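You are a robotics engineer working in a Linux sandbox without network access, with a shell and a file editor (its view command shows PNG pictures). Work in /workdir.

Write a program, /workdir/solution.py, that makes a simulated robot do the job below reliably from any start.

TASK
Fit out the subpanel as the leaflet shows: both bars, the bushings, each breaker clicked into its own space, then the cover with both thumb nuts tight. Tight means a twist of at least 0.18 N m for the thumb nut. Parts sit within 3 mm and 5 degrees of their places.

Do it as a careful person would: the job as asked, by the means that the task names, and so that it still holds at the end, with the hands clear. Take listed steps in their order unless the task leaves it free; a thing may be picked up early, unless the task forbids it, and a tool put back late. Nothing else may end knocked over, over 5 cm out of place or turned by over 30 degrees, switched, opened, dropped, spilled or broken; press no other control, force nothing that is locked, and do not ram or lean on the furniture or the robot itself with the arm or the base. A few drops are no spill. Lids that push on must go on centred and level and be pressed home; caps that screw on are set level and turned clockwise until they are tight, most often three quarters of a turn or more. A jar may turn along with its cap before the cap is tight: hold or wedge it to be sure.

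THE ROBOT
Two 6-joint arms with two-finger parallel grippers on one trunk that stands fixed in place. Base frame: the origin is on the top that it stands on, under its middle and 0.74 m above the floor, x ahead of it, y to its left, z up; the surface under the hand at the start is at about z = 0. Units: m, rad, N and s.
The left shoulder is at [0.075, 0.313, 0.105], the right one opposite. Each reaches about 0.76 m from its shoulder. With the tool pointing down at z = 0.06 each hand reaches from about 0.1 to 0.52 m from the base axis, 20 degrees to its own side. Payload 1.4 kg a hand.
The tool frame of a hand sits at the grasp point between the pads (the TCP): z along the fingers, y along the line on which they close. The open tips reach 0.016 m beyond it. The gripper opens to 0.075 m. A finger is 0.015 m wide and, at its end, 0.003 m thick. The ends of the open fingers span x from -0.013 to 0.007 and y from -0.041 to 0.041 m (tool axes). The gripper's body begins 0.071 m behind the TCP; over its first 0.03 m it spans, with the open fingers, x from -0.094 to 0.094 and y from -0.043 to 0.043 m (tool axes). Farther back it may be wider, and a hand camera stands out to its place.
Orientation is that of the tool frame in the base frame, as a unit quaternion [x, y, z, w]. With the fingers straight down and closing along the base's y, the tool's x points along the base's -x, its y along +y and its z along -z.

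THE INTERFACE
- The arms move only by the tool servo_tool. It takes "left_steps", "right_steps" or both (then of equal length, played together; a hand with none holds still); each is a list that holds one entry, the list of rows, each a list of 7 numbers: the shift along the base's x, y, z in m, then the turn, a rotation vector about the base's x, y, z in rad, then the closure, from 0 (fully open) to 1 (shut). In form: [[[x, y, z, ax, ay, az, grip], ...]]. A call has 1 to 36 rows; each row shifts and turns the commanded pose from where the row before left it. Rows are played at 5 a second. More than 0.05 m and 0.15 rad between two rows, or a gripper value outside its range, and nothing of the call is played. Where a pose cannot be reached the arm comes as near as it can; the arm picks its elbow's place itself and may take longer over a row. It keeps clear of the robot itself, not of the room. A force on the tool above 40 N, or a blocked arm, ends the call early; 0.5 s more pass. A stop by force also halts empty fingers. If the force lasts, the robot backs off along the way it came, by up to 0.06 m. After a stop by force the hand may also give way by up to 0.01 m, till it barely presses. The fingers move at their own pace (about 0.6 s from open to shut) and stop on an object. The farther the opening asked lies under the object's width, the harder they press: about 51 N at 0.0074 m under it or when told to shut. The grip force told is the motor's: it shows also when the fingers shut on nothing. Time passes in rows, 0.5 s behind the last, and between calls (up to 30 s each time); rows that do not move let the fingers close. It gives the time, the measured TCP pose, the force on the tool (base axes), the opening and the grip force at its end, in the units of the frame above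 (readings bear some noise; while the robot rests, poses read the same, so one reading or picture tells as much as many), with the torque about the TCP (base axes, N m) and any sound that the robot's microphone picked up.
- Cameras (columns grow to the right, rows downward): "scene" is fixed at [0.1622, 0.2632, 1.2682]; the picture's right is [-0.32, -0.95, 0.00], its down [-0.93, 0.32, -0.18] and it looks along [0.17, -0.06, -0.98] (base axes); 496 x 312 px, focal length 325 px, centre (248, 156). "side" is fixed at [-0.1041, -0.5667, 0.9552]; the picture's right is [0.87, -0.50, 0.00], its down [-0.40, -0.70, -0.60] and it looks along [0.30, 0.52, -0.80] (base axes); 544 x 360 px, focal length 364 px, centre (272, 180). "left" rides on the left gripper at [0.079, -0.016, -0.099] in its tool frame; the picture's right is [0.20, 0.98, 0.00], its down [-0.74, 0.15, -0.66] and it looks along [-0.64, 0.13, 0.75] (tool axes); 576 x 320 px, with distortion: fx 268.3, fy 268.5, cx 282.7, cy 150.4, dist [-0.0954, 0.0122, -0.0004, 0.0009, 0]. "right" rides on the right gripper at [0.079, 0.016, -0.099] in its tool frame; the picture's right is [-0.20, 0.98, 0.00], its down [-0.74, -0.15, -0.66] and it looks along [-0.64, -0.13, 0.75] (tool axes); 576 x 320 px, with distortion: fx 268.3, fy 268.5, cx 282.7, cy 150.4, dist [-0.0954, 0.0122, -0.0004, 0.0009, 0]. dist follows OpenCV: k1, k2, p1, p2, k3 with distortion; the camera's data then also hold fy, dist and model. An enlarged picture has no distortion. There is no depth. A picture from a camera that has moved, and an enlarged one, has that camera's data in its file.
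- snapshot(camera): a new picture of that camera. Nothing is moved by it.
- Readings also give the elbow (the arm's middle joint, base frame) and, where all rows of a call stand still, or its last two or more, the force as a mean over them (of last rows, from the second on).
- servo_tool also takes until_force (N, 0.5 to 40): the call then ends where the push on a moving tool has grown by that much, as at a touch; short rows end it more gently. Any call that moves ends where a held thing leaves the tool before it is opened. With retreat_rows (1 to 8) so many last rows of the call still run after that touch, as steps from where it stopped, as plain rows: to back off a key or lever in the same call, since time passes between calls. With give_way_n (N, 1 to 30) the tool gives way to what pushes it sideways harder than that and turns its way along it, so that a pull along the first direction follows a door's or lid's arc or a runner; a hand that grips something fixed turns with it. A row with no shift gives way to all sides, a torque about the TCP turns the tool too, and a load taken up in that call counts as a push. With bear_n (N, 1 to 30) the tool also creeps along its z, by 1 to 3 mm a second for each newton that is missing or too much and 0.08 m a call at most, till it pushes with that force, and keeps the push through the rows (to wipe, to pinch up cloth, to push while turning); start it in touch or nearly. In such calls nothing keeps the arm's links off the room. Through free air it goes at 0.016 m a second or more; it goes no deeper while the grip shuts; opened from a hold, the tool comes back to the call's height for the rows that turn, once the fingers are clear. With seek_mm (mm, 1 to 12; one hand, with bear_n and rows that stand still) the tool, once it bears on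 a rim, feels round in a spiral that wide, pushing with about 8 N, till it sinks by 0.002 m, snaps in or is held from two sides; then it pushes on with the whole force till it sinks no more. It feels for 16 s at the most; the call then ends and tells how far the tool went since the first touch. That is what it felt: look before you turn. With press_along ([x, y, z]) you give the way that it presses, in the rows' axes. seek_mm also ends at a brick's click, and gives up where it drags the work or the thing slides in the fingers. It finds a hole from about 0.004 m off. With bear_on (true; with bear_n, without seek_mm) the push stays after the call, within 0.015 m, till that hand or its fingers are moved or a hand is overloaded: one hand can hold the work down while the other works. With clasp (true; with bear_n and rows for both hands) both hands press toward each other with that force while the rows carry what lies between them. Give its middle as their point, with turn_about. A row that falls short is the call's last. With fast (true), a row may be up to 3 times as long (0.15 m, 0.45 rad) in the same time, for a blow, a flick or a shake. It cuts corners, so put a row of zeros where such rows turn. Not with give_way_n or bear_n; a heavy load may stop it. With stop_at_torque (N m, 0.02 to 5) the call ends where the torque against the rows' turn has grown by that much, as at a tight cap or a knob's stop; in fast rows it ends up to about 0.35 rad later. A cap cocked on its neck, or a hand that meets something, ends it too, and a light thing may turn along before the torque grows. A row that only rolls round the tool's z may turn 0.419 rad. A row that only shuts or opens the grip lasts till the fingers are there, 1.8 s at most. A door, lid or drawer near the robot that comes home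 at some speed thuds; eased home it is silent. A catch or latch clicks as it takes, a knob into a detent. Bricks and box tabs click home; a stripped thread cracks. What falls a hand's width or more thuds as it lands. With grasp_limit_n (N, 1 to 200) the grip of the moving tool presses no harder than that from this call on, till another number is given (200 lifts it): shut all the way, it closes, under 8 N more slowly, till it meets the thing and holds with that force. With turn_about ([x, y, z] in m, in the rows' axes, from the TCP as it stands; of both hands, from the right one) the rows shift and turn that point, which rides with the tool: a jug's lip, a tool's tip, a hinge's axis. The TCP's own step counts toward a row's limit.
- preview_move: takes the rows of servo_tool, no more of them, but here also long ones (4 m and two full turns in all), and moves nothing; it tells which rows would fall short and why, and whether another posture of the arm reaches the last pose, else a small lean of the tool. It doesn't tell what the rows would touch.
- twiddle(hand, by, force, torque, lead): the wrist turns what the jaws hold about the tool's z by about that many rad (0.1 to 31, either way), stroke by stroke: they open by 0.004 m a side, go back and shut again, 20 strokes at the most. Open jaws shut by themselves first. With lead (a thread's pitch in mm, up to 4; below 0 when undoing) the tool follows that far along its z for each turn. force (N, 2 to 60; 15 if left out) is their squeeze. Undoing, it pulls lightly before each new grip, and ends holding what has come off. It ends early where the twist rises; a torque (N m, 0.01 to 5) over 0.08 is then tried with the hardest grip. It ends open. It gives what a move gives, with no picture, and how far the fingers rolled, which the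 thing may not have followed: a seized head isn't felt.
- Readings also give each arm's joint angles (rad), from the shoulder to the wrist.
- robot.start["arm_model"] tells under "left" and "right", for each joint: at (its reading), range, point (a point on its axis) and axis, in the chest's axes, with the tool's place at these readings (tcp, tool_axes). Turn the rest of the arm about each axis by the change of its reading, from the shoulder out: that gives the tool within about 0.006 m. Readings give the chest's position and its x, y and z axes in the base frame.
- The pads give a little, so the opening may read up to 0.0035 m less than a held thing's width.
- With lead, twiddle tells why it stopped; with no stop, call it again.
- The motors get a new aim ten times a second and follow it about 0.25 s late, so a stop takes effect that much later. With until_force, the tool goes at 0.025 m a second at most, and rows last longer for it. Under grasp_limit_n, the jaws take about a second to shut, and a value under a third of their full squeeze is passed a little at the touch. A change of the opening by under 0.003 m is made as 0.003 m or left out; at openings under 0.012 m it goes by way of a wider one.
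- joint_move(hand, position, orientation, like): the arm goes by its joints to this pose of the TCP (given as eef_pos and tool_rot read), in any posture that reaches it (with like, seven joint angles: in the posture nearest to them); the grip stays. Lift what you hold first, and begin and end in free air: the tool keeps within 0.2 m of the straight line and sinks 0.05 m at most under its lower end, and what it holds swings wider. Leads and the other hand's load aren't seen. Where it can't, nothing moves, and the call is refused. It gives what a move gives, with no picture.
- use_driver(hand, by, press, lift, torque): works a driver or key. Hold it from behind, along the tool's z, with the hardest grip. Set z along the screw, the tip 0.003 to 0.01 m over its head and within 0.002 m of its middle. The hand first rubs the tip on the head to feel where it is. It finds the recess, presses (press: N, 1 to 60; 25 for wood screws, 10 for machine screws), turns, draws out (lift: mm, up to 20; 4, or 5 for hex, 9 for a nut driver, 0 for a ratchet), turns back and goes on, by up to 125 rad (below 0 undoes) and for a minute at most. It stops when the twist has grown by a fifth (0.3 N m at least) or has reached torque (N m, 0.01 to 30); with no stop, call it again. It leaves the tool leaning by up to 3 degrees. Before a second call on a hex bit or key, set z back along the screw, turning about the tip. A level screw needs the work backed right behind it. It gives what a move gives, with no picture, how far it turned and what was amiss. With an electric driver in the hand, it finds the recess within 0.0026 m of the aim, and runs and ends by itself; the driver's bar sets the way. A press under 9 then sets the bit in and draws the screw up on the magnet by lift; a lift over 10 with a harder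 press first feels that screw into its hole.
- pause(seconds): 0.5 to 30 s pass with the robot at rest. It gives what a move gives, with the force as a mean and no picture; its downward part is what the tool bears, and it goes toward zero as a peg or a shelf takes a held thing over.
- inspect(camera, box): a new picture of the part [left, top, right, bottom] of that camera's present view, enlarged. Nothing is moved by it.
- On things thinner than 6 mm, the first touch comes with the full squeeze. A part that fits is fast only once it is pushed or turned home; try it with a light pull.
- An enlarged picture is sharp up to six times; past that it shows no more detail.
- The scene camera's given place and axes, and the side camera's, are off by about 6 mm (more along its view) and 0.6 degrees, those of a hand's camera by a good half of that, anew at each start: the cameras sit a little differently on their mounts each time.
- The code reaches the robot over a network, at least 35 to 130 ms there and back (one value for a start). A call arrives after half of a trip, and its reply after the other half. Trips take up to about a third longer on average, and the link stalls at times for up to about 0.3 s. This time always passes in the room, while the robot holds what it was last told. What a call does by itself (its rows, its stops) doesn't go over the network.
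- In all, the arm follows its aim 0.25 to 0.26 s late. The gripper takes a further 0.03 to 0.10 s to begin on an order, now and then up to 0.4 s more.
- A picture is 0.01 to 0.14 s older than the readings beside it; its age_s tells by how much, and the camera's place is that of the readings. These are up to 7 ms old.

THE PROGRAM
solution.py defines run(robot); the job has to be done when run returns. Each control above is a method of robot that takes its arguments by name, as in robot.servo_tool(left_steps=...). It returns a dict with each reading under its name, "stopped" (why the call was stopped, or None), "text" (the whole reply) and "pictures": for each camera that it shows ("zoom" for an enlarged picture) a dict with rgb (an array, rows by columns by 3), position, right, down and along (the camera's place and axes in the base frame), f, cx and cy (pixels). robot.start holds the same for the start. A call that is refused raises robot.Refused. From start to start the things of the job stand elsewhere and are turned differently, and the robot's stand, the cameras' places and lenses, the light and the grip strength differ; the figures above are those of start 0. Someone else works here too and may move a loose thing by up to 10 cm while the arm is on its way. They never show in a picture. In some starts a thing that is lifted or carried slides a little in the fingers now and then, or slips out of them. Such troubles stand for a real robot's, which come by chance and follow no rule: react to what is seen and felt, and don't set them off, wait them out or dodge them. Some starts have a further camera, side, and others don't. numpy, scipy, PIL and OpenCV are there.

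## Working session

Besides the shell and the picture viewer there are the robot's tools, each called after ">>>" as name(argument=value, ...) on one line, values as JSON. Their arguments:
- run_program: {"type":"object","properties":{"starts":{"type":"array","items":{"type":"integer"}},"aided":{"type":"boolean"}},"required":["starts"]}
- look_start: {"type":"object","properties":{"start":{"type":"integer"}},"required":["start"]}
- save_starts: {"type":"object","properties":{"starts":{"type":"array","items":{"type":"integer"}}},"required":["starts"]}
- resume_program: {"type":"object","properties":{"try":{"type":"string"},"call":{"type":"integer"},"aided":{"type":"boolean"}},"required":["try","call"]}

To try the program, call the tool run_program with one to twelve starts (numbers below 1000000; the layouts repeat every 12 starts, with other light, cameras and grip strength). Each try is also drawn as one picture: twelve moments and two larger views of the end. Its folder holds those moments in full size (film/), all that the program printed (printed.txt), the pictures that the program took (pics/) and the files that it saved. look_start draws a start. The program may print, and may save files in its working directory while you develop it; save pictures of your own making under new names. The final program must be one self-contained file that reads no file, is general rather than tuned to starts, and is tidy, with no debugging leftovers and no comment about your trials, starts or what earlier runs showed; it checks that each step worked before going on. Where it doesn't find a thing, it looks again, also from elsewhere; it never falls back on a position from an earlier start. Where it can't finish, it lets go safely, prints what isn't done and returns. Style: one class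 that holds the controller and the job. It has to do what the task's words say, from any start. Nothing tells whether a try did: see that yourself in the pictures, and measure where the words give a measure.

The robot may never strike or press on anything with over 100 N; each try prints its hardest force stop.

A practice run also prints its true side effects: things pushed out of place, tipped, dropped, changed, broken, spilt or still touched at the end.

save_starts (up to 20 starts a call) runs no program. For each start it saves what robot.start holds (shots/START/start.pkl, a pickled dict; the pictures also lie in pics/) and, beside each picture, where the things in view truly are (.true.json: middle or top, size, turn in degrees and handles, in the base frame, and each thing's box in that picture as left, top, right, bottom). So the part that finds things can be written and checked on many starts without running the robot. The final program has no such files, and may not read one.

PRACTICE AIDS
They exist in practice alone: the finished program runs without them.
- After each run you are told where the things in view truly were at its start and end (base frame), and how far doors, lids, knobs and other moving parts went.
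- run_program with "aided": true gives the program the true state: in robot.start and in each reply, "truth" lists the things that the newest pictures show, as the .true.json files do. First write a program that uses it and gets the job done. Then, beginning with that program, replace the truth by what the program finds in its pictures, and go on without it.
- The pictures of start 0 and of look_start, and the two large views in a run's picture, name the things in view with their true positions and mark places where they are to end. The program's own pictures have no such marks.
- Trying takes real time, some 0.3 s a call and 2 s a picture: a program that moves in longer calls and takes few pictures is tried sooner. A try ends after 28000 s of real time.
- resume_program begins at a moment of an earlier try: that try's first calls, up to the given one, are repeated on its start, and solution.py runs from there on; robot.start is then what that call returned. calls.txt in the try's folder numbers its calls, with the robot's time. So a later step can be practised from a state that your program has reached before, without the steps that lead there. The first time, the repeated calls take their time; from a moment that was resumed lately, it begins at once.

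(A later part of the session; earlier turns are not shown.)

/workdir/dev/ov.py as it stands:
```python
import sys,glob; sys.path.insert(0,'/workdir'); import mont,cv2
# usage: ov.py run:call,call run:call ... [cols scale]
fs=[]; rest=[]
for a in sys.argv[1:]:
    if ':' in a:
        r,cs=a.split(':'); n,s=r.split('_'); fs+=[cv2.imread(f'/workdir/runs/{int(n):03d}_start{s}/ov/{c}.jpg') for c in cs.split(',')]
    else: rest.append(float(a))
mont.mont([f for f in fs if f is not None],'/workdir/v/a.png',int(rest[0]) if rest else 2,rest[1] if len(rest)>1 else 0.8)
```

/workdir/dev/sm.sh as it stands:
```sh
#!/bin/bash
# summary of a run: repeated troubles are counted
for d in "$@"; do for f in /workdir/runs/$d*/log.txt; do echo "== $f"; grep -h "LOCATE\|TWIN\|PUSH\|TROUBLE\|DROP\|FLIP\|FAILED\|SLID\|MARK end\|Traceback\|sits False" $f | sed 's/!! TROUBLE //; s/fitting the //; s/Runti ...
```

View /workdir/runs/058_start322/film.png

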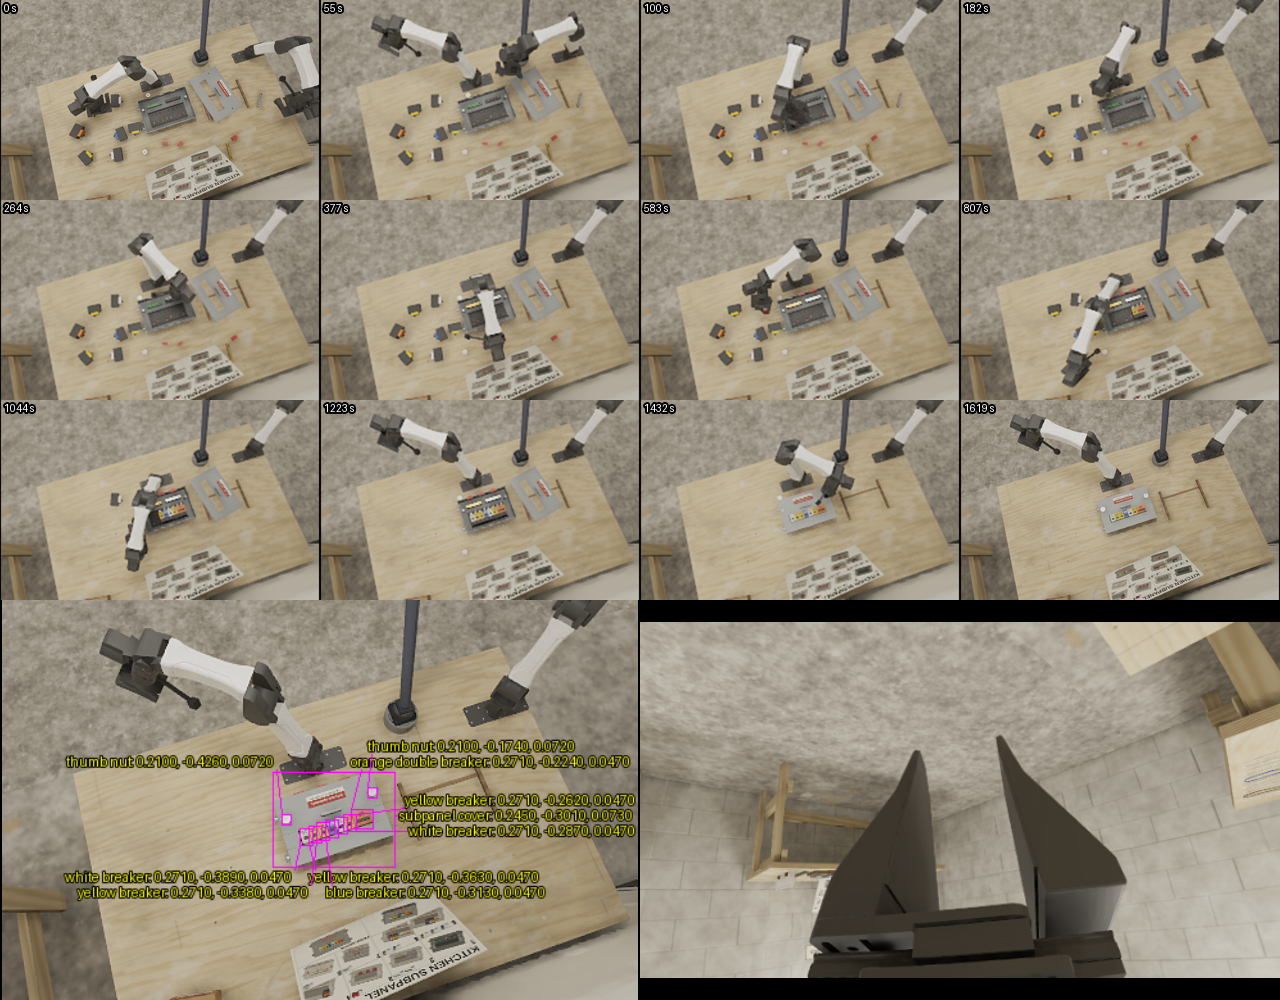

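>>> run_program(starts=[325,328,329,331,332,333], aided=true)

```text
start 325: the program ran to its end; ended at 1353 s after 977 calls; force stops 0; side effects: none; picture: runs/059_start325/film.png
truly, at the start (base frame, m): neutral bar middle [0.44, 0.288, 0.008], turned -57.0 degrees; ground bar middle [0.613, 0.47, 0.008], turned 139.0 degrees; cable bushing middle [0.473, 0.183, 0.013], turned 142.0 degrees; cable bushing middle [0.522, -0.051, 0.013], turned 61.0 degrees; cable bushing middle [0.425, 0.155, 0.013], turned -93.0 degrees; subpanel cover middle [0.29, 0.522, 0.019], turned 163.0 degrees; orange double breaker middle [0.315, -0.186, 0.025], turned -23.0 degrees; yellow breaker middle [0.236, -0.352, 0.012], turned -157.0 degrees; white breaker middle [0.44, -0.26, 0.012], turned 21.0 degrees; blue breaker middle [0.131, 0.015, 0.012], turned 39.0 degrees; yellow breaker middle [0.337, -0.294, 0.012], turned 96.0 degrees; yellow breaker middle [0.145, -0.108, 0.012], turned -101.0 degrees; white breaker middle [0.472, 0.064, 0.012], turned 53.0 degrees; thumb nut middle [0.339, -0.101, 0.008], turned 121.0 degrees; thumb nut middle [0.467, -0.026, 0.008], turned 122.0 degrees; cable staple carton middle [0.67, -0.35, 0.035], turned -99.0 degrees
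truly, at the end (base frame, m): neutral bar middle [0.244, 0.209, 0.034], turned -90.0 degrees; ground bar middle [0.244, 0.093, 0.034], turned 90.0 degrees; cable bushing middle [0.202, 0.22, 0.049], turned 90.0 degrees; cable bushing middle [0.202, 0.15, 0.049], turned 90.0 degrees; cable bushing middle [0.202, 0.08, 0.049], turned -90.0 degrees; subpanel cover middle [0.295, 0.151, 0.073], turned -90.0 degrees; orange double breaker middle [0.321, 0.226, 0.047], turned -90.0 degrees; yellow breaker middle [0.321, 0.087, 0.047], turned -90.0 degrees; white breaker middle [0.321, 0.163, 0.047], turned -90.0 degrees; blue breaker middle [0.321, 0.137, 0.047], turned -90.0 degrees; yellow breaker middle [0.321, 0.188, 0.047], turned -90.0 degrees; yellow breaker middle [0.321, 0.112, 0.047], turned -90.0 degrees; white breaker middle [0.321, 0.061, 0.047], turned -90.0 degrees; thumb nut middle [0.26, 0.276, 0.072], turned -67.0 degrees; thumb nut middle [0.26, 0.024, 0.072], turned 73.0 degrees
The subpanel is fitted out.

start 328: the program ran to its end; ended at 2941 s after 1899 calls; force stops 3, the hardest at 44 N; side effects: none; picture: runs/059_start328/film.png
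truly, at the start (base frame, m): neutral bar middle [0.479, 0.205, 0.008], turned 137.0 degrees; ground bar middle [0.573, 0.001, 0.008], turned -132.0 degrees; cable bushing middle [0.404, -0.226, 0.013], turned -79.0 degrees; cable bushing middle [0.463, -0.38, 0.013], turned 79.0 degrees; cable bushing middle [0.298, -0.529, 0.013], turned -107.0 degrees; subpanel cover middle [0.368, 0.081, 0.019], turned -4.0 degrees; orange double breaker middle [0.052, -0.497, 0.025], turned 60.0 degrees; yellow breaker middle [0.198, -0.499, 0.013], turned -73.0 degrees; white breaker middle [0.184, -0.632, 0.012], turned -153.0 degrees; blue breaker middle [0.391, -0.488, 0.012], turned 48.0 degrees; yellow breaker middle [0.312, -0.669, 0.012], turned -86.0 degrees; yellow breaker middle [0.165, -0.854, 0.012], turned 143.0 degrees; white breaker middle [0.338, -0.826, 0.012], turned -142.0 degrees; thumb nut middle [0.071, -0.644, 0.008], turned 68.0 degrees; thumb nut middle [0.39, -0.571, 0.008], turned -138.0 degrees; leaflet middle [0.612, -0.313, 0.133], turned -85.0 degrees
truly, at the end (base frame, m): neutral bar middle [0.194, -0.242, 0.034], turned 90.0 degrees; ground bar middle [0.596, -0.072, 0.008], turned -148.0 degrees; cable bushing middle [0.151, -0.3, 0.049], turned -90.0 degrees; cable bushing middle [0.152, -0.37, 0.049], turned -90.0 degrees; cable bushing middle [0.151, -0.23, 0.049], turned 90.0 degrees; subpanel cover middle [0.245, -0.299, 0.073], turned -90.0 degrees; orange double breaker middle [0.271, -0.224, 0.047], turned -90.0 degrees; yellow breaker middle [0.271, -0.338, 0.047], turned -90.0 degrees; white breaker middle [0.271, -0.287, 0.047], turned -90.0 degrees; blue breaker middle [0.271, -0.313, 0.047], turned -90.0 degrees; yellow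 breaker middle [0.271, -0.262, 0.047], turned -90.0 degrees; yellow breaker middle [0.271, -0.363, 0.047], turned -90.0 degrees; white breaker middle [0.271, -0.389, 0.047], turned -90.0 degrees; thumb nut middle [0.21, -0.174, 0.072], turned 116.0 degrees; thumb nut middle [0.21, -0.426, 0.072], turned 116.0 degrees
FAILED fitting the ground bar
The subpanel is fitted out.

start 329: the program ran to its end; ended at 1490 s after 1087 calls; force stops 0; side effects: none; picture: runs/059_start329/film.png
truly, at the start (base frame, m): neutral bar middle [0.458, -0.16, 0.008], turned 118.0 degrees; ground bar middle [0.551, 0.065, 0.008], turned -98.0 degrees; cable bushing middle [0.444, -0.245, 0.013], turned 2.0 degrees; cable bushing middle [0.479, -0.084, 0.013], turned -41.0 degrees; cable bushing middle [0.301, -0.517, 0.013], turned -69.0 degrees; subpanel cover middle [0.407, 0.174, 0.023], turned -35.0 degrees; orange double breaker middle [0.381, -0.548, 0.025], turned -175.0 degrees; yellow breaker middle [0.482, -0.331, 0.012], turned 105.0 degrees; white breaker middle [0.503, -0.779, 0.012], turned 31.0 degrees; blue breaker middle [0.261, -0.627, 0.012], turned 36.0 degrees; yellow breaker middle [0.181, -0.86, 0.012], turned 178.0 degrees; yellow breaker middle [0.37, -0.705, 0.012], turned 163.0 degrees; white breaker middle [0.138, -0.706, 0.012], turned 132.0 degrees; thumb nut middle [0.259, -0.866, 0.008], turned -21.0 degrees; thumb nut middle [0.151, -0.524, 0.008], turned -63.0 degrees; leaflet middle [0.662, -0.437, 0.133], turned -94.0 degrees
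truly, at the end (base frame, m): ground bar middle [0.244, -0.358, 0.034], turned 90.0 degrees; cable bushing middle [0.201, -0.23, 0.049], turned 90.0 degrees; cable bushing middle [0.202, -0.3, 0.049], turned -90.0 degrees; cable bushing middle [0.202, -0.37, 0.049], turned -90.0 degrees; subpanel cover middle [0.296, -0.301, 0.073], turned -90.0 degrees; orange double breaker middle [0.321, -0.224, 0.047], turned -90.0 degrees; yellow breaker middle [0.321, -0.262, 0.047], turned -90.0 degrees; white breaker middle [0.321, -0.389, 0.047], turned -90.0 degrees; blue breaker middle [0.321, -0.313, 0.047], turned -90.0 degrees; yellow breaker middle [0.321, -0.363, 0.047], turned -90.0 degrees; yellow breaker middle [0.321, -0.338, 0.047], turned -90.0 degrees; white breaker middle [0.321, -0.287, 0.047], turned -90.0 degrees; thumb nut middle [0.26, -0.426, 0.072], turned 148.0 degrees; thumb nut middle [0.26, -0.174, 0.072], turned 73.0 degrees
The subpanel is fitted out.

start 331: the program ran to its end; ended at 1695 s after 1269 calls; force stops 0; side effects: none; picture: runs/059_start331/film.png
truly, at the start (base frame, m): neutral bar middle [0.46, 0.076, 0.008], turned -77.0 degrees; ground bar middle [0.568, 0.033, 0.008], turned -15.0 degrees; cable bushing middle [0.497, -0.156, 0.013], turned -54.0 degrees; cable bushing middle [0.5, -0.039, 0.013], turned 124.0 degrees; cable bushing middle [0.446, -0.44, 0.013], turned 162.0 degrees; subpanel cover middle [0.271, 0.075, 0.023], turned -63.0 degrees; orange double breaker middle [0.508, -0.564, 0.025], turned 18.0 degrees; yellow breaker middle [0.439, -0.242, 0.012], turned -168.0 degrees; white breaker middle [0.259, -0.498, 0.012], turned 130.0 degrees; blue breaker middle [0.033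, -0.527, 0.012], turned -70.0 degrees; yellow breaker middle [0.373, -0.708, 0.012], turned -1.0 degrees; yellow breaker middle [0.401, -0.555, 0.012], turned -179.0 degrees; white breaker middle [0.093, -0.645, 0.012], turned 59.0 degrees; thumb nut middle [0.216, -0.83, 0.008], turned 142.0 degrees; thumb nut middle [0.378, -0.79, 0.008], turned 18.0 degrees; leaflet middle [0.655, -0.265, 0.133], turned -92.0 degrees
truly, at the end (base frame, m): neutral bar middle [0.243, -0.241, 0.034], turned -90.0 degrees; ground bar middle [0.245, -0.357, 0.034], turned 90.0 degrees; cable bushing middle [0.201, -0.3, 0.049], turned -90.0 degrees; cable bushing middle [0.201, -0.37, 0.049], turned 90.0 degrees; cable bushing middle [0.201, -0.23, 0.049], turned -90.0 degrees; subpanel cover middle [0.295, -0.298, 0.073], turned -90.0 degrees; orange double breaker middle [0.321, -0.224, 0.047], turned -90.0 degrees; yellow breaker middle [0.321, -0.262, 0.047], turned -90.0 degrees; white breaker middle [0.321, -0.389, 0.047], turned -90.0 degrees; blue breaker middle [0.321, -0.313, 0.047], turned -90.0 degrees; yellow breaker middle [0.321, -0.363, 0.047], turned -90.0 degrees; yellow breaker middle [0.321, -0.338, 0.047], turned -90.0 degrees; white breaker middle [0.321, -0.287, 0.047], turned -90.0 degrees; thumb nut middle [0.26, -0.174, 0.072], turned -37.0 degrees; thumb nut middle [0.26, -0.426, 0.072], turned -123.0 degrees
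The subpanel is fitted out.

start 332: the program ran to its end; ended at 2044 s after 1367 calls; force stops 0; side effects: none; picture: runs/059_start332/film.png
truly, at the start (base frame, m): neutral bar middle [0.527, 0.785, 0.008], turned -132.0 degrees; ground bar middle [0.578, 0.688, 0.008], turned 2.0 degrees; cable bushing middle [0.492, 0.27, 0.013], turned 132.0 degrees; cable bushing middle [0.474, 0.669, 0.013], turned 177.0 degrees; cable bushing middle [0.424, 0.529, 0.013], turned 108.0 degrees; subpanel cover middle [0.28, 0.672, 0.023], turned -92.0 degrees; orange double breaker middle [0.035, -0.111, 0.025], turned -111.0 degrees; yellow breaker middle [0.447, 0.376, 0.012], turned 3.0 degrees; white breaker middle [0.13, 0.049, 0.012], turned -55.0 degrees; blue breaker middle [0.331, -0.159, 0.012], turned -147.0 degrees; yellow breaker middle [0.308, 0.103, 0.012], turned 82.0 degrees; yellow breaker middle [0.427, 0.173, 0.012], turned -89.0 degrees; white breaker middle [0.409, 0.041, 0.012], turned -91.0 degrees; thumb nut middle [0.319, 0.179, 0.008], turned 0.0 degrees; thumb nut middle [0.309, 0.026, 0.008], turned 150.0 degrees; cable staple carton middle [0.67, -0.15, 0.035], turned -99.0 degrees
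truly, at the end (base frame, m): neutral bar middle [0.244, 0.409, 0.034], turned -91.0 degrees; ground bar middle [0.243, 0.291, 0.034], turned 90.0 degrees; cable bushing middle [0.202, 0.28, 0.049], turned 90.0 degrees; cable bushing middle [0.201, 0.35, 0.049], turned -90.0 degrees; cable bushing middle [0.201, 0.42, 0.049], turned 90.0 degrees; subpanel cover middle [0.294, 0.349, 0.073], turned -90.0 degrees; orange double breaker middle [0.321, 0.426, 0.047], turned -90.0 degrees; yellow breaker middle [0.321, 0.287, 0.047], turned -90.0 degrees; white breaker middle [0.321, 0.363, 0.047], turned -90.0 degrees; blue breaker middle [0.321, 0.337, 0.047], turned -90.0 degrees; yellow breaker middle [0.321, 0.388, 0.047], turned -90.0 degrees; yellow breaker middle [0.321, 0.312, 0.047], turned -90.0 degrees; white breaker middle [0.321, 0.261, 0.047], turned -90.0 degrees; thumb nut middle [0.26, 0.224, 0.072], turned 79.0 degrees; thumb nut middle [0.26, 0.476, 0.072], turned -122.0 degrees
The subpanel is fitted out.

start 333: the program ran to its end; ended at 1397 s after 1016 calls; force stops 0; side effects: none; picture: runs/059_start333/film.png
truly, at the start (base frame, m): neutral bar middle [0.423, 0.093, 0.008], turned -150.0 degrees; ground bar middle [0.566, 0.006, 0.008], turned 63.0 degrees; cable bushing middle [0.421, -0.019, 0.013], turned 120.0 degrees; cable bushing middle [0.411, -0.24, 0.013], turned -149.0 degrees; cable bushing middle [0.366, -0.543, 0.013], turned -82.0 degrees; subpanel cover middle [0.232, 0.108, 0.021], turned 95.0 degrees; orange double breaker middle [0.017, -0.629, 0.025], turned -112.0 degrees; yellow breaker middle [0.318, -0.729, 0.012], turned -65.0 degrees; white breaker middle [0.366, -0.62, 0.012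], turned -78.0 degrees; blue breaker middle [0.26, -0.495, 0.012], turned 113.0 degrees; yellow breaker middle [0.085, -0.52, 0.012], turned 100.0 degrees; yellow breaker middle [0.434, -0.317, 0.012], turned -166.0 degrees; white breaker middle [0.403, -0.465, 0.012], turned -167.0 degrees; thumb nut middle [0.205, -0.563, 0.008], turned -155.0 degrees; thumb nut middle [0.198, -0.801, 0.008], turned 112.0 degrees; leaflet middle [0.621, -0.319, 0.133], turned -83.0 degrees
truly, at the end (base frame, m): neutral bar middle [0.194, -0.243, 0.034], turned -90.0 degrees; ground bar middle [0.195, -0.358, 0.034], turned -90.0 degrees; cable bushing middle [0.152, -0.3, 0.049], turned 90.0 degrees; cable bushing middle [0.152, -0.23, 0.049], turned -90.0 degrees; cable bushing middle [0.151, -0.37, 0.049], turned -90.0 degrees; subpanel cover middle [0.246, -0.3, 0.073], turned -90.0 degrees; orange double breaker middle [0.271, -0.224, 0.047], turned -90.0 degrees; yellow breaker middle [0.271, -0.262, 0.047], turned -90.0 degrees; white breaker middle [0.271, -0.389, 0.047], turned -90.0 degrees; blue breaker middle [0.271, -0.313, 0.047], turned -90.0 degrees; yellow breaker middle [0.271, -0.338, 0.047], turned -90.0 degrees; yellow breaker middle [0.271, -0.363, 0.047], turned -90.0 degrees; white breaker middle [0.271, -0.287, 0.047], turned -90.0 degrees; thumb nut middle [0.21, -0.174, 0.072], turned -152.0 degrees; thumb nut middle [0.21, -0.426, 0.072], turned -179.0 degrees
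The subpanel is fitted out.
```

```bash
cd /workdir/dev; N=14 W=125 ./sm.sh 059
```

```text
== /workdir/runs/059_start325/log.txt
 977  1353 end real 1580 cpu 107 pics 312 rss 793
== /workdir/runs/059_start328/log.txt
 158   256 ground bar ('the ground bar is not where it was')
 160   259 ground bar ('the right arm was held up on its way: stopped in row 4 (right hand): the force on the tool passed its
 179   289 ground bar ('the ground bar is not where it was')
 193   312 ground bar ('the left arm was held up on its way: stopped in row 36 (left hand): the force on the tool passed its 
 209   348 ground bar ('the ground bar is not where it was') x2
 252   409 ground bar ('the fingers did not close on the ground bar')
 467   747 ground bar ('the ground bar did not get into a fitting grasp')
 657  1058 ground bar ('no way was found to fetch a ground bar')
 872  1426 ground bar ('the ground bar did not get into a fitting grasp') x2
1086  1853 FAILED ground bar real 1936 cpu 506 pics 350 rss 793
1109  1879 bushing ('the right arm finds no clear way')
1899  2941 end real 2930 cpu 588 pics 609 rss 793
== /workdir/runs/059_start329/log.txt
  64   138 neutral bar ('the neutral bar is not where it was')
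1087  1490 end real 1735 cpu 162 pics 349 rss 793
== /workdir/runs/059_start331/log.txt
 378   512 DROP yellow breaker [284 -667 179] box [297 -299] stopped in row 7 (ri of 22
 378   512 yellow breaker ('the right arm was held up on its way: stopped in row 7 (right hand): the held thing left the tool
 489   653 DROP white breaker [157 -623 146] box [297 -299] stopped in row 10 (r of 30
 489   653 white breaker ('the right arm was held up on its way: stopped in row 10 (right hand): the held thing left the tool
 584   760   SLID [1.6 -3.1 -1.6][5.6 1.9 0.8]
 585   764 DROP blue breaker [80 -488 152] box [297 -300] stopped in row 14 (r of 27
 585   764 blue breaker ('the right arm was held up on its way: stopped in row 14 (right hand): the held thing left the tool;
 820  1052 DROP white breaker [232 -550 109] box [297 -300] stopped in row 16 (r of 21
 820  1052 white breaker ('the right arm was held up on its way: stopped in row 16 (right hand): the held thing left the tool
 844  1078   SLID [0.7 0.5 -5.4][-1.0 1.9 0.5]
1068  1388 DROP nut [374 -772 97] box [297 -300] stopped in row 4 (ri of 18
1068  1388 nut ('the right arm was held up on its way: stopped in row 4 (right hand): the held thing left the tool; the comma
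1094  1414   SLID [-3.6 1.0 0.2][3.2 12.4 0.0]
1112  1438   TWIN nut [0.0 -0.0 -1.0] true-err [1 1 -0] tilt 178
== /workdir/runs/059_start332/log.txt
  77   157   SLID [0.1 1.6 -6.2][-5.3 5.4 1.3]
 223   318 DROP bushing [196 344 112] box [291 350] stopped in row 25 (l of 25
 223   318 bushing ('the left arm was held up on its way: stopped in row 25 (left hand): the held thing left the tool; the co
 224   319 DROP None [197 348 114] box [291 350] stopped in row 1 (le of 20
 224   319 bushing ('the left arm was held up on its way: stopped in row 1 (left hand): the held thing left the tool; the com
 293   429 bushing ('the right arm finds no clear way') x2
 335   498 bushing ('no way was found to fetch a bushing')
 357   541 bushing ('the right arm finds no clear way') x2
 428   656   SLID [0.1 -0.1 0.4][-0.5 2.7 0.3]
 475   714 orange breaker ('the orange breaker is not where it was')
 541   846 DROP orange breaker [332 391 169] box [292 350] stopped in row 33 (l of 37
 541   846 orange breaker ('the left arm was held up on its way: stopped in row 33 (left hand): the held thing left the tool;
 558   868   LOCATE orange breaker score 2.31 [-18 10 57] up [1.0 0.0 -0.1] true-err [-4 0 -2] tilt 97 cpu 7
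 686  1057 DROP white breaker [221 44 182] box [292 351] stopped in row 21 (l of 27
== /workdir/runs/059_start333/log.txt
1016  1397 end real 1601 cpu 123 pics 328 rss 793
```

```bash
cd /workdir/runs; grep -E "TAKE|TROUBLE|ADOPT|LOCATE|FLIP|TWIN|DROP|POKE|PUT|SLID|STEP|DRAG|HELDBACK" 059_start328/log.txt | awk '$1+0>=140 && $1+0<=420' | cut -c1-170 | head -60; echo; grep -E "neba|neutral" 059_start329/log.txt | tail -5 | cut -c1-170
```

```text
 143   226 STEP fitting the ground bar
 154   238 TAKE ground bar right axis 1 odd lean 29 [572 4 -0]
 158   256 !! TROUBLE fitting the ground bar RuntimeError('the ground bar is not where it was')
 160   259 !! TROUBLE fitting the ground bar RuntimeError('the right arm was held up on its way: stopped in row 4 (right hand): the force on the tool passed its limit at 
 171   269   ADOPT ground bar [569 -48 -0] up [-0.0 -0.0 1.0] score 1.93
 171   269 TAKE ground bar left axis 1 odd lean 28 [569 -48 -0]
 176   284 TAKE ground bar left axis 1 odd lean 34 [573 -50 -0]
 179   289 !! TROUBLE fitting the ground bar RuntimeError('the ground bar is not where it was')
 191   300 TAKE ground bar left axis 1 odd lean 22 [571 -49 -0]
 193   312 !! TROUBLE fitting the ground bar RuntimeError('the left arm was held up on its way: stopped in row 36 (left hand): the force on the tool passed its limit at 4
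 204   321 TAKE ground bar right axis 1 odd lean 24 [570 -49 -0]
 209   348 !! TROUBLE fitting the ground bar RuntimeError('the ground bar is not where it was')
 221   359 TAKE ground bar left axis 1 odd lean 27 [570 -49 -0]
 225   373 !! TROUBLE fitting the ground bar RuntimeError('the ground bar is not where it was')
 237   384 TAKE ground bar left axis 1 odd lean 23 [570 -49 -0]
 252   409 !! TROUBLE fitting the ground bar RuntimeError('the fingers did not close on the ground bar')
 267   430   ADOPT ground bar [593 -64 -0] up [-0.0 -0.0 1.0] score 1.79
 271   437 DRAG ground bar left side [594 -64 0] [-0.2 -1.0 0.0] z [0.50 -0.29 -0.82] open 0 cost 7.06
 287   471   DRAGGED True [598 -64 -0] False true-err [3 5 1] tilt 0
 287   471 DRAG ground bar left side [598 -64 -0] [-0.2 -1.0 0.0] z [0.55 -0.31 -0.77] open 0 cost 7.13
 297   488   DRAGGED True [598 -65 -0] False true-err [3 4 1] tilt 0
 297   488 DRAG ground bar left side [598 -65 -0] [-0.3 -1.0 0.0] z [0.50 -0.41 -0.76] open 0 cost 7.15
 311   508   DRAGGED True [597 -65 0] False true-err [2 4 1] tilt 0
 311   508 DRAG ground bar left side [597 -65 0] [-0.2 -1.0 0.0] z [0.54 -0.39 -0.75] open 0 cost 7.15
 325   528   DRAGGED True [599 -66 -0] False true-err [4 3 1] tilt 0
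 325   528 DRAG ground bar left side [599 -66 -0] [-0.2 -1.0 0.0] z [0.43 -0.47 -0.77] open 0 cost 7.14
 340   549   DRAGGED True [597 -65 -0] False true-err [2 4 1] tilt 0
 340   549 DRAG ground bar left side [597 -65 -0] [0.1 -1.0 0.0] z [0.45 -0.38 -0.81] open 0 cost 7.15
 354   568   DRAGGED True [597 -65 -0] False true-err [2 4 1] tilt 0
 354   568 DRAG ground bar left side [597 -65 -0] [0.1 -1.0 0.0] z [0.43 -0.33 -0.84] open 0 cost 7.14
 368   588   DRAGGED True [597 -64 0] False true-err [2 5 1] tilt 0
 368   588 DRAG ground bar left side [597 -64 0] [-0.6 0.8 0.0] z [0.50 -0.63 -0.59] open 0 cost 4.87
 380   608   DRAGGED True [593 -61 0] False true-err [1 3 1] tilt 0
 380   608 DRAG ground bar left side [593 -61 0] [-0.1 -1.0 0.0] z [0.43 -0.46 -0.77] open 5 cost 7.11
 394   629   DRAGGED True [593 -60 0] False true-err [1 4 1] tilt 0
 394   629 DRAG ground bar left side [593 -60 0] [0.0 -1.0 0.0] z [0.54 -0.21 -0.81] open 0 cost 7.12
 408   649   DRAGGED True [594 -59 -0] False true-err [2 5 1] tilt 0
 408   649 DRAG ground bar left side [594 -59 -0] [-0.3 -1.0 0.0] z [0.59 -0.29 -0.76] open 0 cost 7.13
 420   668   DRAGGED True [595 -61 0] False true-err [3 3 1] tilt 0
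 420   668 DRAG ground bar left side [595 -61 0] [0.0 -1.0 0.0] z [0.51 -0.33 -0.80] open 0 cost 7.16

  85   165   obs neba H True n196 m0.63 s2 [-0.2 0.2 -2.3][-0.6 -0.3 -0.3]  true-err [1 -4 0] tilt 0
  87   172   obs neba H True n183 m0.79 s0 [-0.0 -0.2 0.0][0.2 0.1 0.1]  true-err [-0 -4 2] tilt 0
  90   174   obs neba H True n183 m0.79 s0 [-0.0 0.1 -0.1][0.2 0.1 0.1]  true-err [0 -4 2] tilt 0
 101   184   obs neba B True n313 m0.76 s1 [0.2 -0.3 0.9][-0.0 -1.9 0.2]  true-err [0 -4 1] tilt 0
 101   184 == MARK done fitting the neutral bar real 213 cpu 46 pics 57 rss 793
```

```bash
cd /workdir/runs; awk '$1+0>=150 && $1+0<=194' 059_start328/log.txt | grep -E " mv |obs grba|PIC|TEXT" | cut -c1-190 | head -50; ls 059_start328/ov | awk -F. '$1>=140 && $1<=260' | sort -n | tr '\n' ' '
```

```text
 154   238 PIC scene f 1029
 154   238   obs grba T True n431 m0.82 s0 [0.0 0.0 -0.2][-0.0 0.0 -0.0] j1.96 sh1.00 true-err [-1 3 1] tilt 0
 155   246   mv r 1 [-174.4 -638.8 226.2] miss [-0.7 0.0 0.4][-0.1 -0.2 -0.1] F [-1 -1 2] gap 26.2    
 157   256   mv r 41 [570.6 9.9 70.0] miss [4.2 1.7 4.4][0.6 -0.9 0.2] F [-5 -2 -1] gap 26.2    
 158   256 PIC right f 228
 158   256   obs grba T False n366 m0.04 s0 [-0.0 -0.0 -0.2][-0.0 0.0 0.2] j-0.33 sh0.75 true-err [2 55 1] tilt 0
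 159   258   mv r 3 [565.7 7.5 92.9] miss [-3.6 -1.7 -6.0][-0.7 0.9 -0.1] F [4 4 1] gap 26.2    
 160   259   mv r 40 [559.8 3.1 117.7] miss [756.0 668.7 -122.2][-9.7 6.3 170.4] F [5 3 0] gap 26.2   stopped in row 4 (right hand): the force on the tool passed its limit at 44 N (the readi
 162   269   mv r 40 [-172.3 -639.1 230.8] miss [0.2 0.6 2.7][-0.1 0.3 -0.3] F [-1 -2 3] gap 26.2    stops so far: 1, the hardest at 44 N
 171   269 PIC scene f 1029
 171   269   obs grba T False n431 m0.04 s0 [-0.1 -0.1 -0.0][0.0 0.0 0.0] j-0.29 sh1.00 true-err [2 55 1] tilt 0
 171   269   obs grba T True n403 m0.85 s0 [0.1 0.1 -0.2][-0.1 0.0 0.1] j2.04 sh0.94 true-err [-1 3 1] tilt 0
 172   275   mv l 1 [-175.6 651.3 224.7] miss [0.0 0.0 0.0][0.0 0.0 -0.0] F [0 0 -1] gap 33.0    stops so far: 1, the hardest at 44 N
 174   284   mv l 39 [541.4 -59.0 70.0] miss [1.3 -1.4 0.7][0.2 -0.6 0.1] F [-5 2 -1] gap 33.0    stops so far: 1, the hardest at 44 N
 175   284 PIC left f 228
 175   284   obs grba T True n172 m0.77 s26 [7.1 -3.7 1.4][-0.0 -0.3 1.1] j1.68 sh0.41 true-err [3 1 1] tilt 0
 176   284 PIC left f 523
 176   284   obs grba T True n231 m0.67 s1 [0.0 -0.3 -0.1][-0.1 -0.0 -1.0]  true-err [3 1 1] tilt 0
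 177   286   mv l 1 [540.1 -57.8 70.6] miss [0.3 -0.3 0.2][0.0 -0.0 -0.1] F [-4 2 -0] gap 33.0    stops so far: 1, the hardest at 44 N
 178   289   mv l 8 [573.3 -16.3 67.6] miss [-1.4 1.6 -2.3][0.1 0.9 -0.2] F [4 -1 0] gap 33.0    stops so far: 1, the hardest at 44 N
 179   289 PIC left f 228
 179   289   obs grba T False n392 m0.45 s2 [0.5 -0.7 0.4][-0.3 -0.4 -0.7] j0.32 sh0.93 true-err [3 1 1] tilt 0
 180   290   mv l 3 [574.0 -16.6 98.5] miss [1.1 -0.5 1.7][-0.2 -0.5 -0.0] F [-5 2 0] gap 33.0    stops so far: 1, the hardest at 44 N
 182   300   mv l 39 [-178.5 649.8 226.1] miss [-0.2 0.3 -0.6][-0.0 -0.3 0.6] F [0 -0 -1] gap 33.0    stops so far: 1, the hardest at 44 N
 191   300 PIC scene f 1029
 191   300   obs grba T True n403 m0.85 s5 [-2.5 1.3 -0.4][-0.1 0.0 -0.7] j2.04 sh0.93 true-err [1 2 1] tilt 0
 192   304   mv l 1 [-179.5 649.0 225.6] miss [-0.5 -0.7 -0.3][-0.2 0.1 -0.4] F [-1 1 3] gap 30.1    stops so far: 1, the hardest at 44 N
 193   312   mv l 42 [596.3 76.2 94.6] miss [48.5 119.3 23.5][4.5 -0.1 5.6] F [-4 1 -4] gap 30.1   stopped in row 36 (left hand): the force on the tool passed its limit at 40 N (the reading 
143.jpg 154.jpg 158.jpg 171.jpg 175.jpg 176.jpg 179.jpg 191.jpg 204.jpg 209.jpg 221.jpg 225.jpg 237.jpg 241.jpg 242.jpg 
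```

```bash
cd /workdir/dev; python3 ov.py 59_328:171,158,179,209,225,242 3 0.55; grep -h "ADOPT leaflet" ../runs/059_start328/log.txt; grep -n "leaflet" ../src/*.py | cut -c1-220
```

```text
   9     0   ADOPT leaflet [618 -292 0] up [0.0 0.0 1.0] score 2.65
../src/b_shapes.py:158:def leaflet_shape():
../src/b_shapes.py:208:    kind("leaflet", leaflet_shape(), "white", 260),
../src/d_find.py:239:# The leaflet's title and drawings: from, to across the sheet, and from, to up its slope (mm).
../src/d_find.py:245:def find_leaflet(v):
../src/d_find.py:246:    """The leaflet, by the pattern of its print; as a list, which is empty if it is not there."""
../src/d_find.py:263:    return [NS(kind=KINDS["leaflet"], T=T, score=2 + scores.max())] * int(scores.max() > 0.45)
../src/e_body.py:354:    each.grasps = ways_to_hold(each) if each.name not in ("box", "leaflet", "carton") else []
../src/f_sense.py:6:STOCK = {"box": 1, "leaflet": 1, "cover": 1, "carton": 1, **{c + " breaker": BREAKERS.count(c) for c in BREAKERS},
../src/f_sense.py:10:BYSTANDERS = {"leaflet": 15 * MM, "carton": 8 * MM}
../src/f_sense.py:252:        for found in find_leaflet(v) if self.missing("leaflet") and not close else ():
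../src/f_sense.py:257:                     12 if thing.kind.name == "leaflet" else 2)
../src/h_job.py:614:    """The leaflet's steps: the kind of thing and the poses (box frame) in any of which it sits right."""
```

View /workdir/v/a.png

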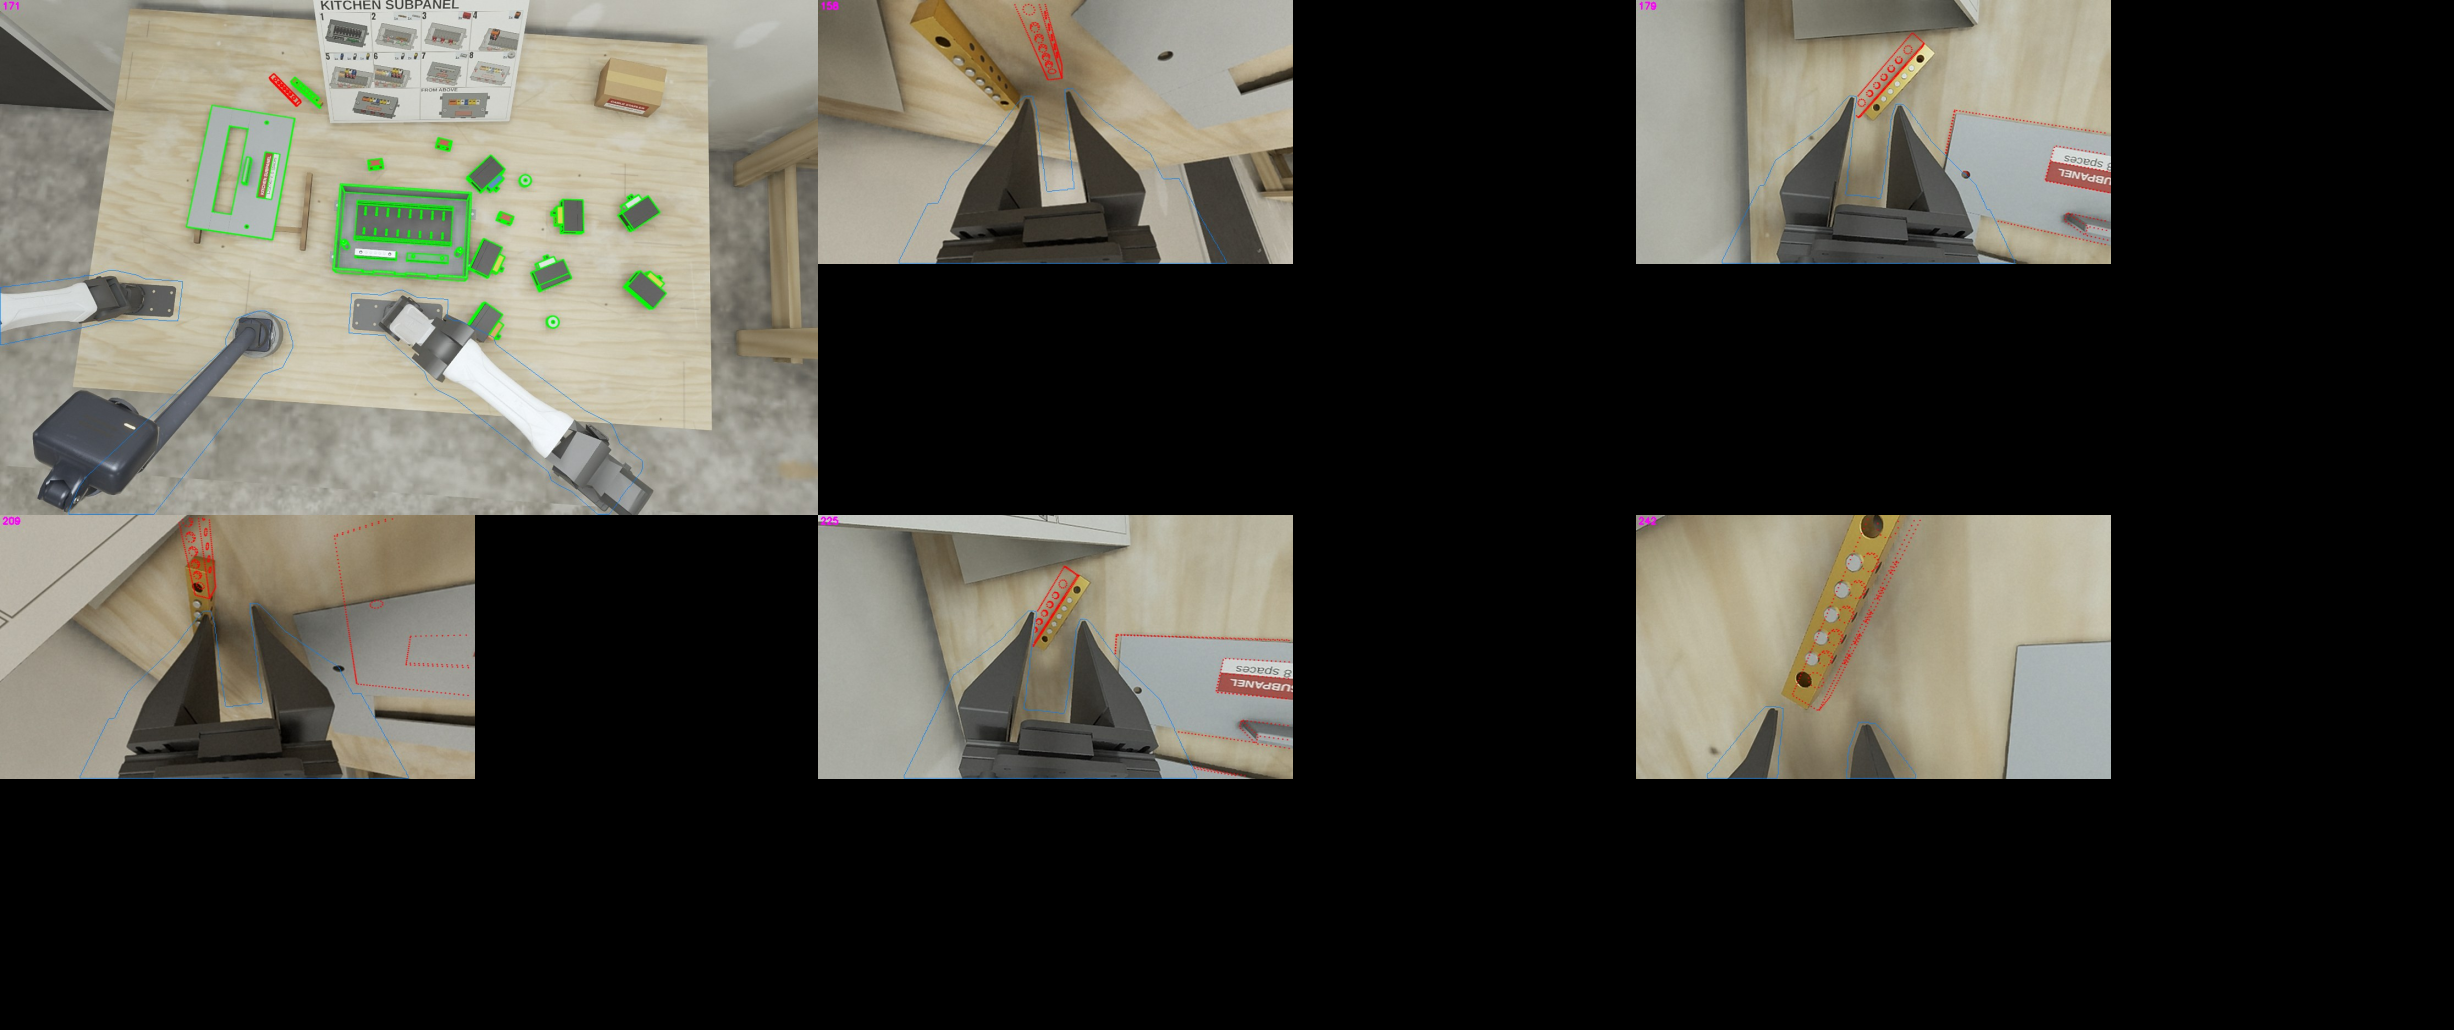

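```bash
cd /workdir; sed -n 150,175p src/b_shapes.py; sed -n 236,264p src/d_find.py; sed -n 1,135p src/e_body.py
```

```text
def cover_shape():
    sheet = [block(-97, 4.5, -147, 147, 0, 2), block(47.6, 97, -147, 147, 0, 2),
             block(4.5, 47.6, 103.7, 147, 0, 2), block(4.5, 47.6, -147, -103.7, 0, 2), block(-18, -10, -30, 30, 2, 22)]
    marks = [(prism(ring(POST_X, s * POST_Y, 4), 0, 2), None) for s in (-1, 1)]
    marks += [(block(-78.6, -44.7, -55, 55, 0, 2), "white"), (block(-63.7, -44.7, -55, 55, 0, 2), "red")]
    return shape([(s, "grey") for s in sheet], marks, step=3.0, patch=9.0)


def leaflet_shape():
    return shape([(prism([(1, -96), (264, 42), (263, 44), (0, -94)], -210, 210, 1), "any")], step=8.0, patch=22.0)


def carton_shape():
    return shape([(block(-45, 45, -65, 65, 0, 70), "brown")], step=4.0, patch=12.0)


def resting(s, turned):
    """The pose of a shape that lies on the table, turned so, with its middle over the origin."""
    corners = apply(turned, s.corners)
    return shifted(turned, -np.r_[apply(turned, s.centre)[:2], corners[:, 2].min()])


def unrolled(k, T):
    """The same pose; that of a nut on its rim is turned about the nut's axis to match its rest."""
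    return T @ turn(2, np.arctan2(-T[2, 0], T[2, 1])) if k.name == "nut" and abs(T[2, 2]) < 0.7 else T

    return things, doubtful


# The leaflet's title and drawings: from, to across the sheet, and from, to up its slope (mm).
PRINT = np.array([(-72, 195, 270, 290), (112, 188, 195, 245), (12, 88, 188, 235), (-88, -12, 188, 235), (-200, -130, 178, 222),
                  (105, 195, 88, 135), (28, 100, 88, 140), (-85, -16, 100, 145), (-188, -112, 100, 145),
                  (55, 148, 12, 68), (-152, -50, 3, 71)])


def find_leaflet(v):
    """The leaflet, by the pattern of its print; as a list, which is empty if it is not there."""
    y, up = np.stack(np.meshgrid(np.arange(-200, 201, 20), np.arange(8, 297, 20))).reshape(2, -1, 1)
    paper = ~((y > PRINT[:, 0]) & (y < PRINT[:, 1]) & (up > PRINT[:, 2]) & (up < PRINT[:, 3])).any(1)
    sheet = np.c_[-96 + 0.4646 * up, y, 0.8855 * up] * MM
    light = np.pad([cv2.GaussianBlur(v.grey[..., 1], (0, 0), 5), v.blind == 0], ((0, 0), (1, 1), (1, 1)))

    def likeness(T, shifts):
        uv = pixels(v, apply(T, sheet) + shifts[:, None]) + 1
        seen = lookup(light, 1, uv)
        a, b = (seen * (x - (seen * x).sum(1)[:, None] / (seen.sum(1)[:, None] + 1)) for x in (lookup(light, 0, uv), paper))
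        return (a * b).sum(1) / (norm(a, axis=1) * norm(b, axis=1) + 1) * np.sqrt(seen.mean(1))

    T, shifts = np.eye(4), grid(900, 20) + [0.65, 0, 0]
    for shifts, yaws in ((shifts[np.abs(shifts[:, 0] - 0.7) < 0.22], range(-35, 36, 7)), (grid(16, 4), range(-4, 5))):
        scores = np.array([likeness(T @ rz(yaw), shifts) for yaw in yaws])
        i, j = np.unravel_index(scores.argmax(), scores.shape)
        T = shifted(T @ rz(yaws[i]), shifts[j])
    return [NS(kind=KINDS["leaflet"], T=T, score=2 + scores.max())] * int(scores.max() > 0.45)



# ---------------------------------------------------------------- the robot's body

def tube(a, b, radius):
    """Points whose hull is a capsule."""
    ball = np.array([(x, y, z) for x in (-1, 0, 1) for y in (-1, 0, 1) for z in (-1, 0, 1) if x or y or z], float)
    ball *= radius / norm(ball, axis=1)[:, None]
    return np.vstack([a + ball, b + ball])


# One finger, level by level: z, x from, x to, thickness (mm).
FINGER = [(16, -7, 5, 3), (8, -13, 7, 5), (0, -20, 7, 8), (-22, -42, 8, 15), (-37, -62, 9, 23), (-50, -94, 10, 30),
          (-64, -94, 10, 30)]
PALM = [block(-94, 10, -48, 48, -88, -62), block(-94, -10, -34, 34, -140, -88)]


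def finger(side, gap, first=0, last=None):
    """Corners (m, tool frame) of some levels of a finger."""
    return np.array([(x, side * (gap / MM / 2 + y), z) for z, x0, x1, thick in FINGER[first:last]
                     for x in (x0, x1) for y in (0, thick)]) * MM


def stalk(hand):
    """The middle of a hand's camera, and where its stalk leaves the wrist (tool frame)."""
    return np.array([0.086, 0.017 if hand == "right" else -0.017, -0.108]), np.array([-0.044, 0, -0.112])


def hand_bodies(hand, gap):
    camera, root = stalk(hand)
    return ([finger(s, gap, i, i + 2) for s in (-1, 1) for i in range(len(FINGER) - 1)] + PALM
            + [tube(camera, camera, 0.024), tube(camera, root, 0.012)])


def arm_bodies(frames, hand, gap):
    """Convex bodies of an arm, as points in the base frame."""
    at = [T[:3, 3] for T in frames]
    crook = apply(frames[2], np.array([-0.055, 0, 0.045]))
    return ([tube(at[0], at[0] + 0.1 * UP, 0.045), tube(at[1], at[2], 0.045), tube(at[2], crook, 0.052),
             tube(crook, at[3], 0.045), tube(at[3], at[4], 0.052), tube(at[4], apply(frames[5], 0.05 * UP), 0.045)]
            + [apply(frames[6], body) for body in hand_bodies(hand, gap)])


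def along_edges(solid, spacing):
    """Points on the edges of a prism."""
    k = len(solid) // 2
    pairs = [(a + i, a + (i + 1) % k) for a in (0, k) for i in range(k)] + [(i, k + i) for i in range(k)]
    points = np.vstack([np.linspace(solid[a], solid[b], int(norm(solid[a] - solid[b]) / spacing) + 2) for a, b in pairs])
    return np.unique(points.round(5), axis=0)


def finger_points(gap, spacing, ribs=(0.5,)):
    """Points along the fingers' edges, and along some lines on their backs."""
    levels = [finger(side, gap).reshape(-1, 4, 3) for side in (-1, 1)]
    rails = [r[:, k] for r in levels for k in range(4)] + [r[2:, 1] + t * (r[2:, 3] - r[2:, 1]) for r in levels for t in ribs]
    return np.vstack([np.linspace(a, b, int(norm(a - b) / spacing) + 1, endpoint=False)
                      for rail in rails for a, b in zip(rail, rail[1:])])


def hand_outline(hand, tight):
    """Points (tool frame) on or in the shut hand, how each moves as the hand opens, and the room (m) that each needs.

    For tight places there are more points, and the fingers need hardly any room.
    """
    camera, root = stalk(hand)
    fingers = finger_points(1e-6, 0.003, (0.2, 0.45, 0.7)) if tight else finger_points(1e-6, 0.009)
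    palm = along_edges(PALM[0], 0.012)
    balls = [(camera, 0.019), (root - 0.013 * UP, 0.034)] + [(root + t * (camera - root), 0.009) for t in (0.4, 0.55, 0.7, 0.85)]
    points = np.vstack([fingers, palm, [centre for centre, _ in balls]])
    opens = np.sign(points) * [0, 0.5, 0] * (np.arange(len(points)) < len(fingers))[:, None]
    radii = np.r_[np.zeros(len(fingers) + len(palm)), [radius for _, radius in balls]]
    margins = 0.0005 + 0.04 * norm(points - [0, 0, 0.014], axis=1)
    return points, opens, radii + np.where(tight & (points[:, 2] > -0.04), 0, margins)


OUTLINES = {(hand, tight): hand_outline(hand, tight) for hand in HANDS for tight in (False, True)}


def hand_points(hand, gaps, tight=False):
    points, opens, needs = OUTLINES[hand, tight]
    return points + np.asarray(gaps)[..., None, None] * opens, needs


def capsules(frames):
    """An arm from its foot to its hand, as ends and radii."""
    at, sideways = [T[..., :3, 3] for T in frames], 0.015 * frames[0][..., :3, 1]
    crook = at[2] + frames[2][..., :3, :3] @ [-0.055, 0, 0.045]
    return [(at[0], at[0] + 0.05 * UP, 0.045), (at[1] - sideways, at[1] + sideways, 0.045), (at[1], at[2], 0.032),
            (at[2], crook, 0.05), (crook, at[3], 0.042), (at[3], at[4], 0.045),
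            (at[4], at[5] + 0.05 * frames[5][..., :3, 2], 0.042)]


def from_capsules(points, bodies):
    """Distances of points (..., n, 3) from the nearest of some capsules."""
    out = np.inf
    for a, b, radius in bodies:
        a, b = a[..., None, :], b[..., None, :]
        t = (((points - a) * (b - a)).sum(-1) / ((b - a) ** 2).sum(-1)).clip(0, 1)
        out = np.minimum(out, norm(points - a - t[..., None] * (b - a), axis=-1) - radius)
    return out


def from_solids(solids, hulls, points, most):
    """Distances of points (n, 3) from the nearest of some convex solids, up to a most for each."""
    out = np.zeros(len(points)) + most
    for solid, hull in zip(solids, hulls):
        i = np.flatnonzero(points[:, 2] < solid[:, 2].max() + out)
        away = norm(np.maximum(np.maximum(solid.min(0) - points[i], points[i] - solid.max(0)), 0), axis=1)
        i, away = i[away < out[i]], away[away < out[i]]
        out[i] = np.minimum(out[i], np.maximum(np.where(away > 0, away, -1), (points[i] @ hull[:, :3].T + hull[:, 3]).max(1)))
    return out


def clearance(obstacles, points, needs, most):
    """For sets of points (sets, n, 3), the least room that is left to shapes at their places."""
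    flat, need = points.reshape(-1, 3), np.tile(needs, len(points))
    out = np.full(len(flat), most)
    for s, T, extra in obstacles:
        corners, reach = apply(T, s.corners), out + need + extra
        low, high = corners.min(0), corners.max(0)
        i = np.flatnonzero(flat[:, 2] < high[2] + reach)
        i = i[(np.maximum(low[:2] - flat[i, :2], flat[i, :2] - high[:2]) < reach[i, None]).all(1)]
        if len(i):
            out[i] = from_solids(s.solids, s.hulls, apply(inv(T), flat[i]), reach[i]) - need[i] - extra
    return out.reshape(points.shape[:2]).min(1)


FOOT = shape([(block(-38, 38, -102, 102, 0, 8), "dark")], step=50, patch=50)
POLE = [(np.array([-0.02, 0, 0]), np.array([-0.02, 0, 0.03]), 0.064), (np.array([-0.02, 0, 0]), np.array([-0.2, 0, 0.6]), 0.04)]
TRUNK = [tube(*capsule) for capsule in POLE]

# The robot's own idea of its body, which it never lets overlap: frame (0: the arm's plate), ends and radius (mm).
GUARDED = [(1, (11, 0, 117), (24, 0, 106), 51), (2, (14, 0, 30), (-33, 0, 252), 45), (3, (0, -34, 10), (-20, 34, 20), 62)]
GUARDED_POLE = [(0, (22, 0, 18), (0, 0, 74), 46), (0, (35, 0, 0), (-177, 0, 600), 28)]
GUARDED_ARM = [(4, (20, 0, 9), (-56, 0, 76), 34), (3, (-30, 0, 100), (0, 0, 252), 28)]
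```

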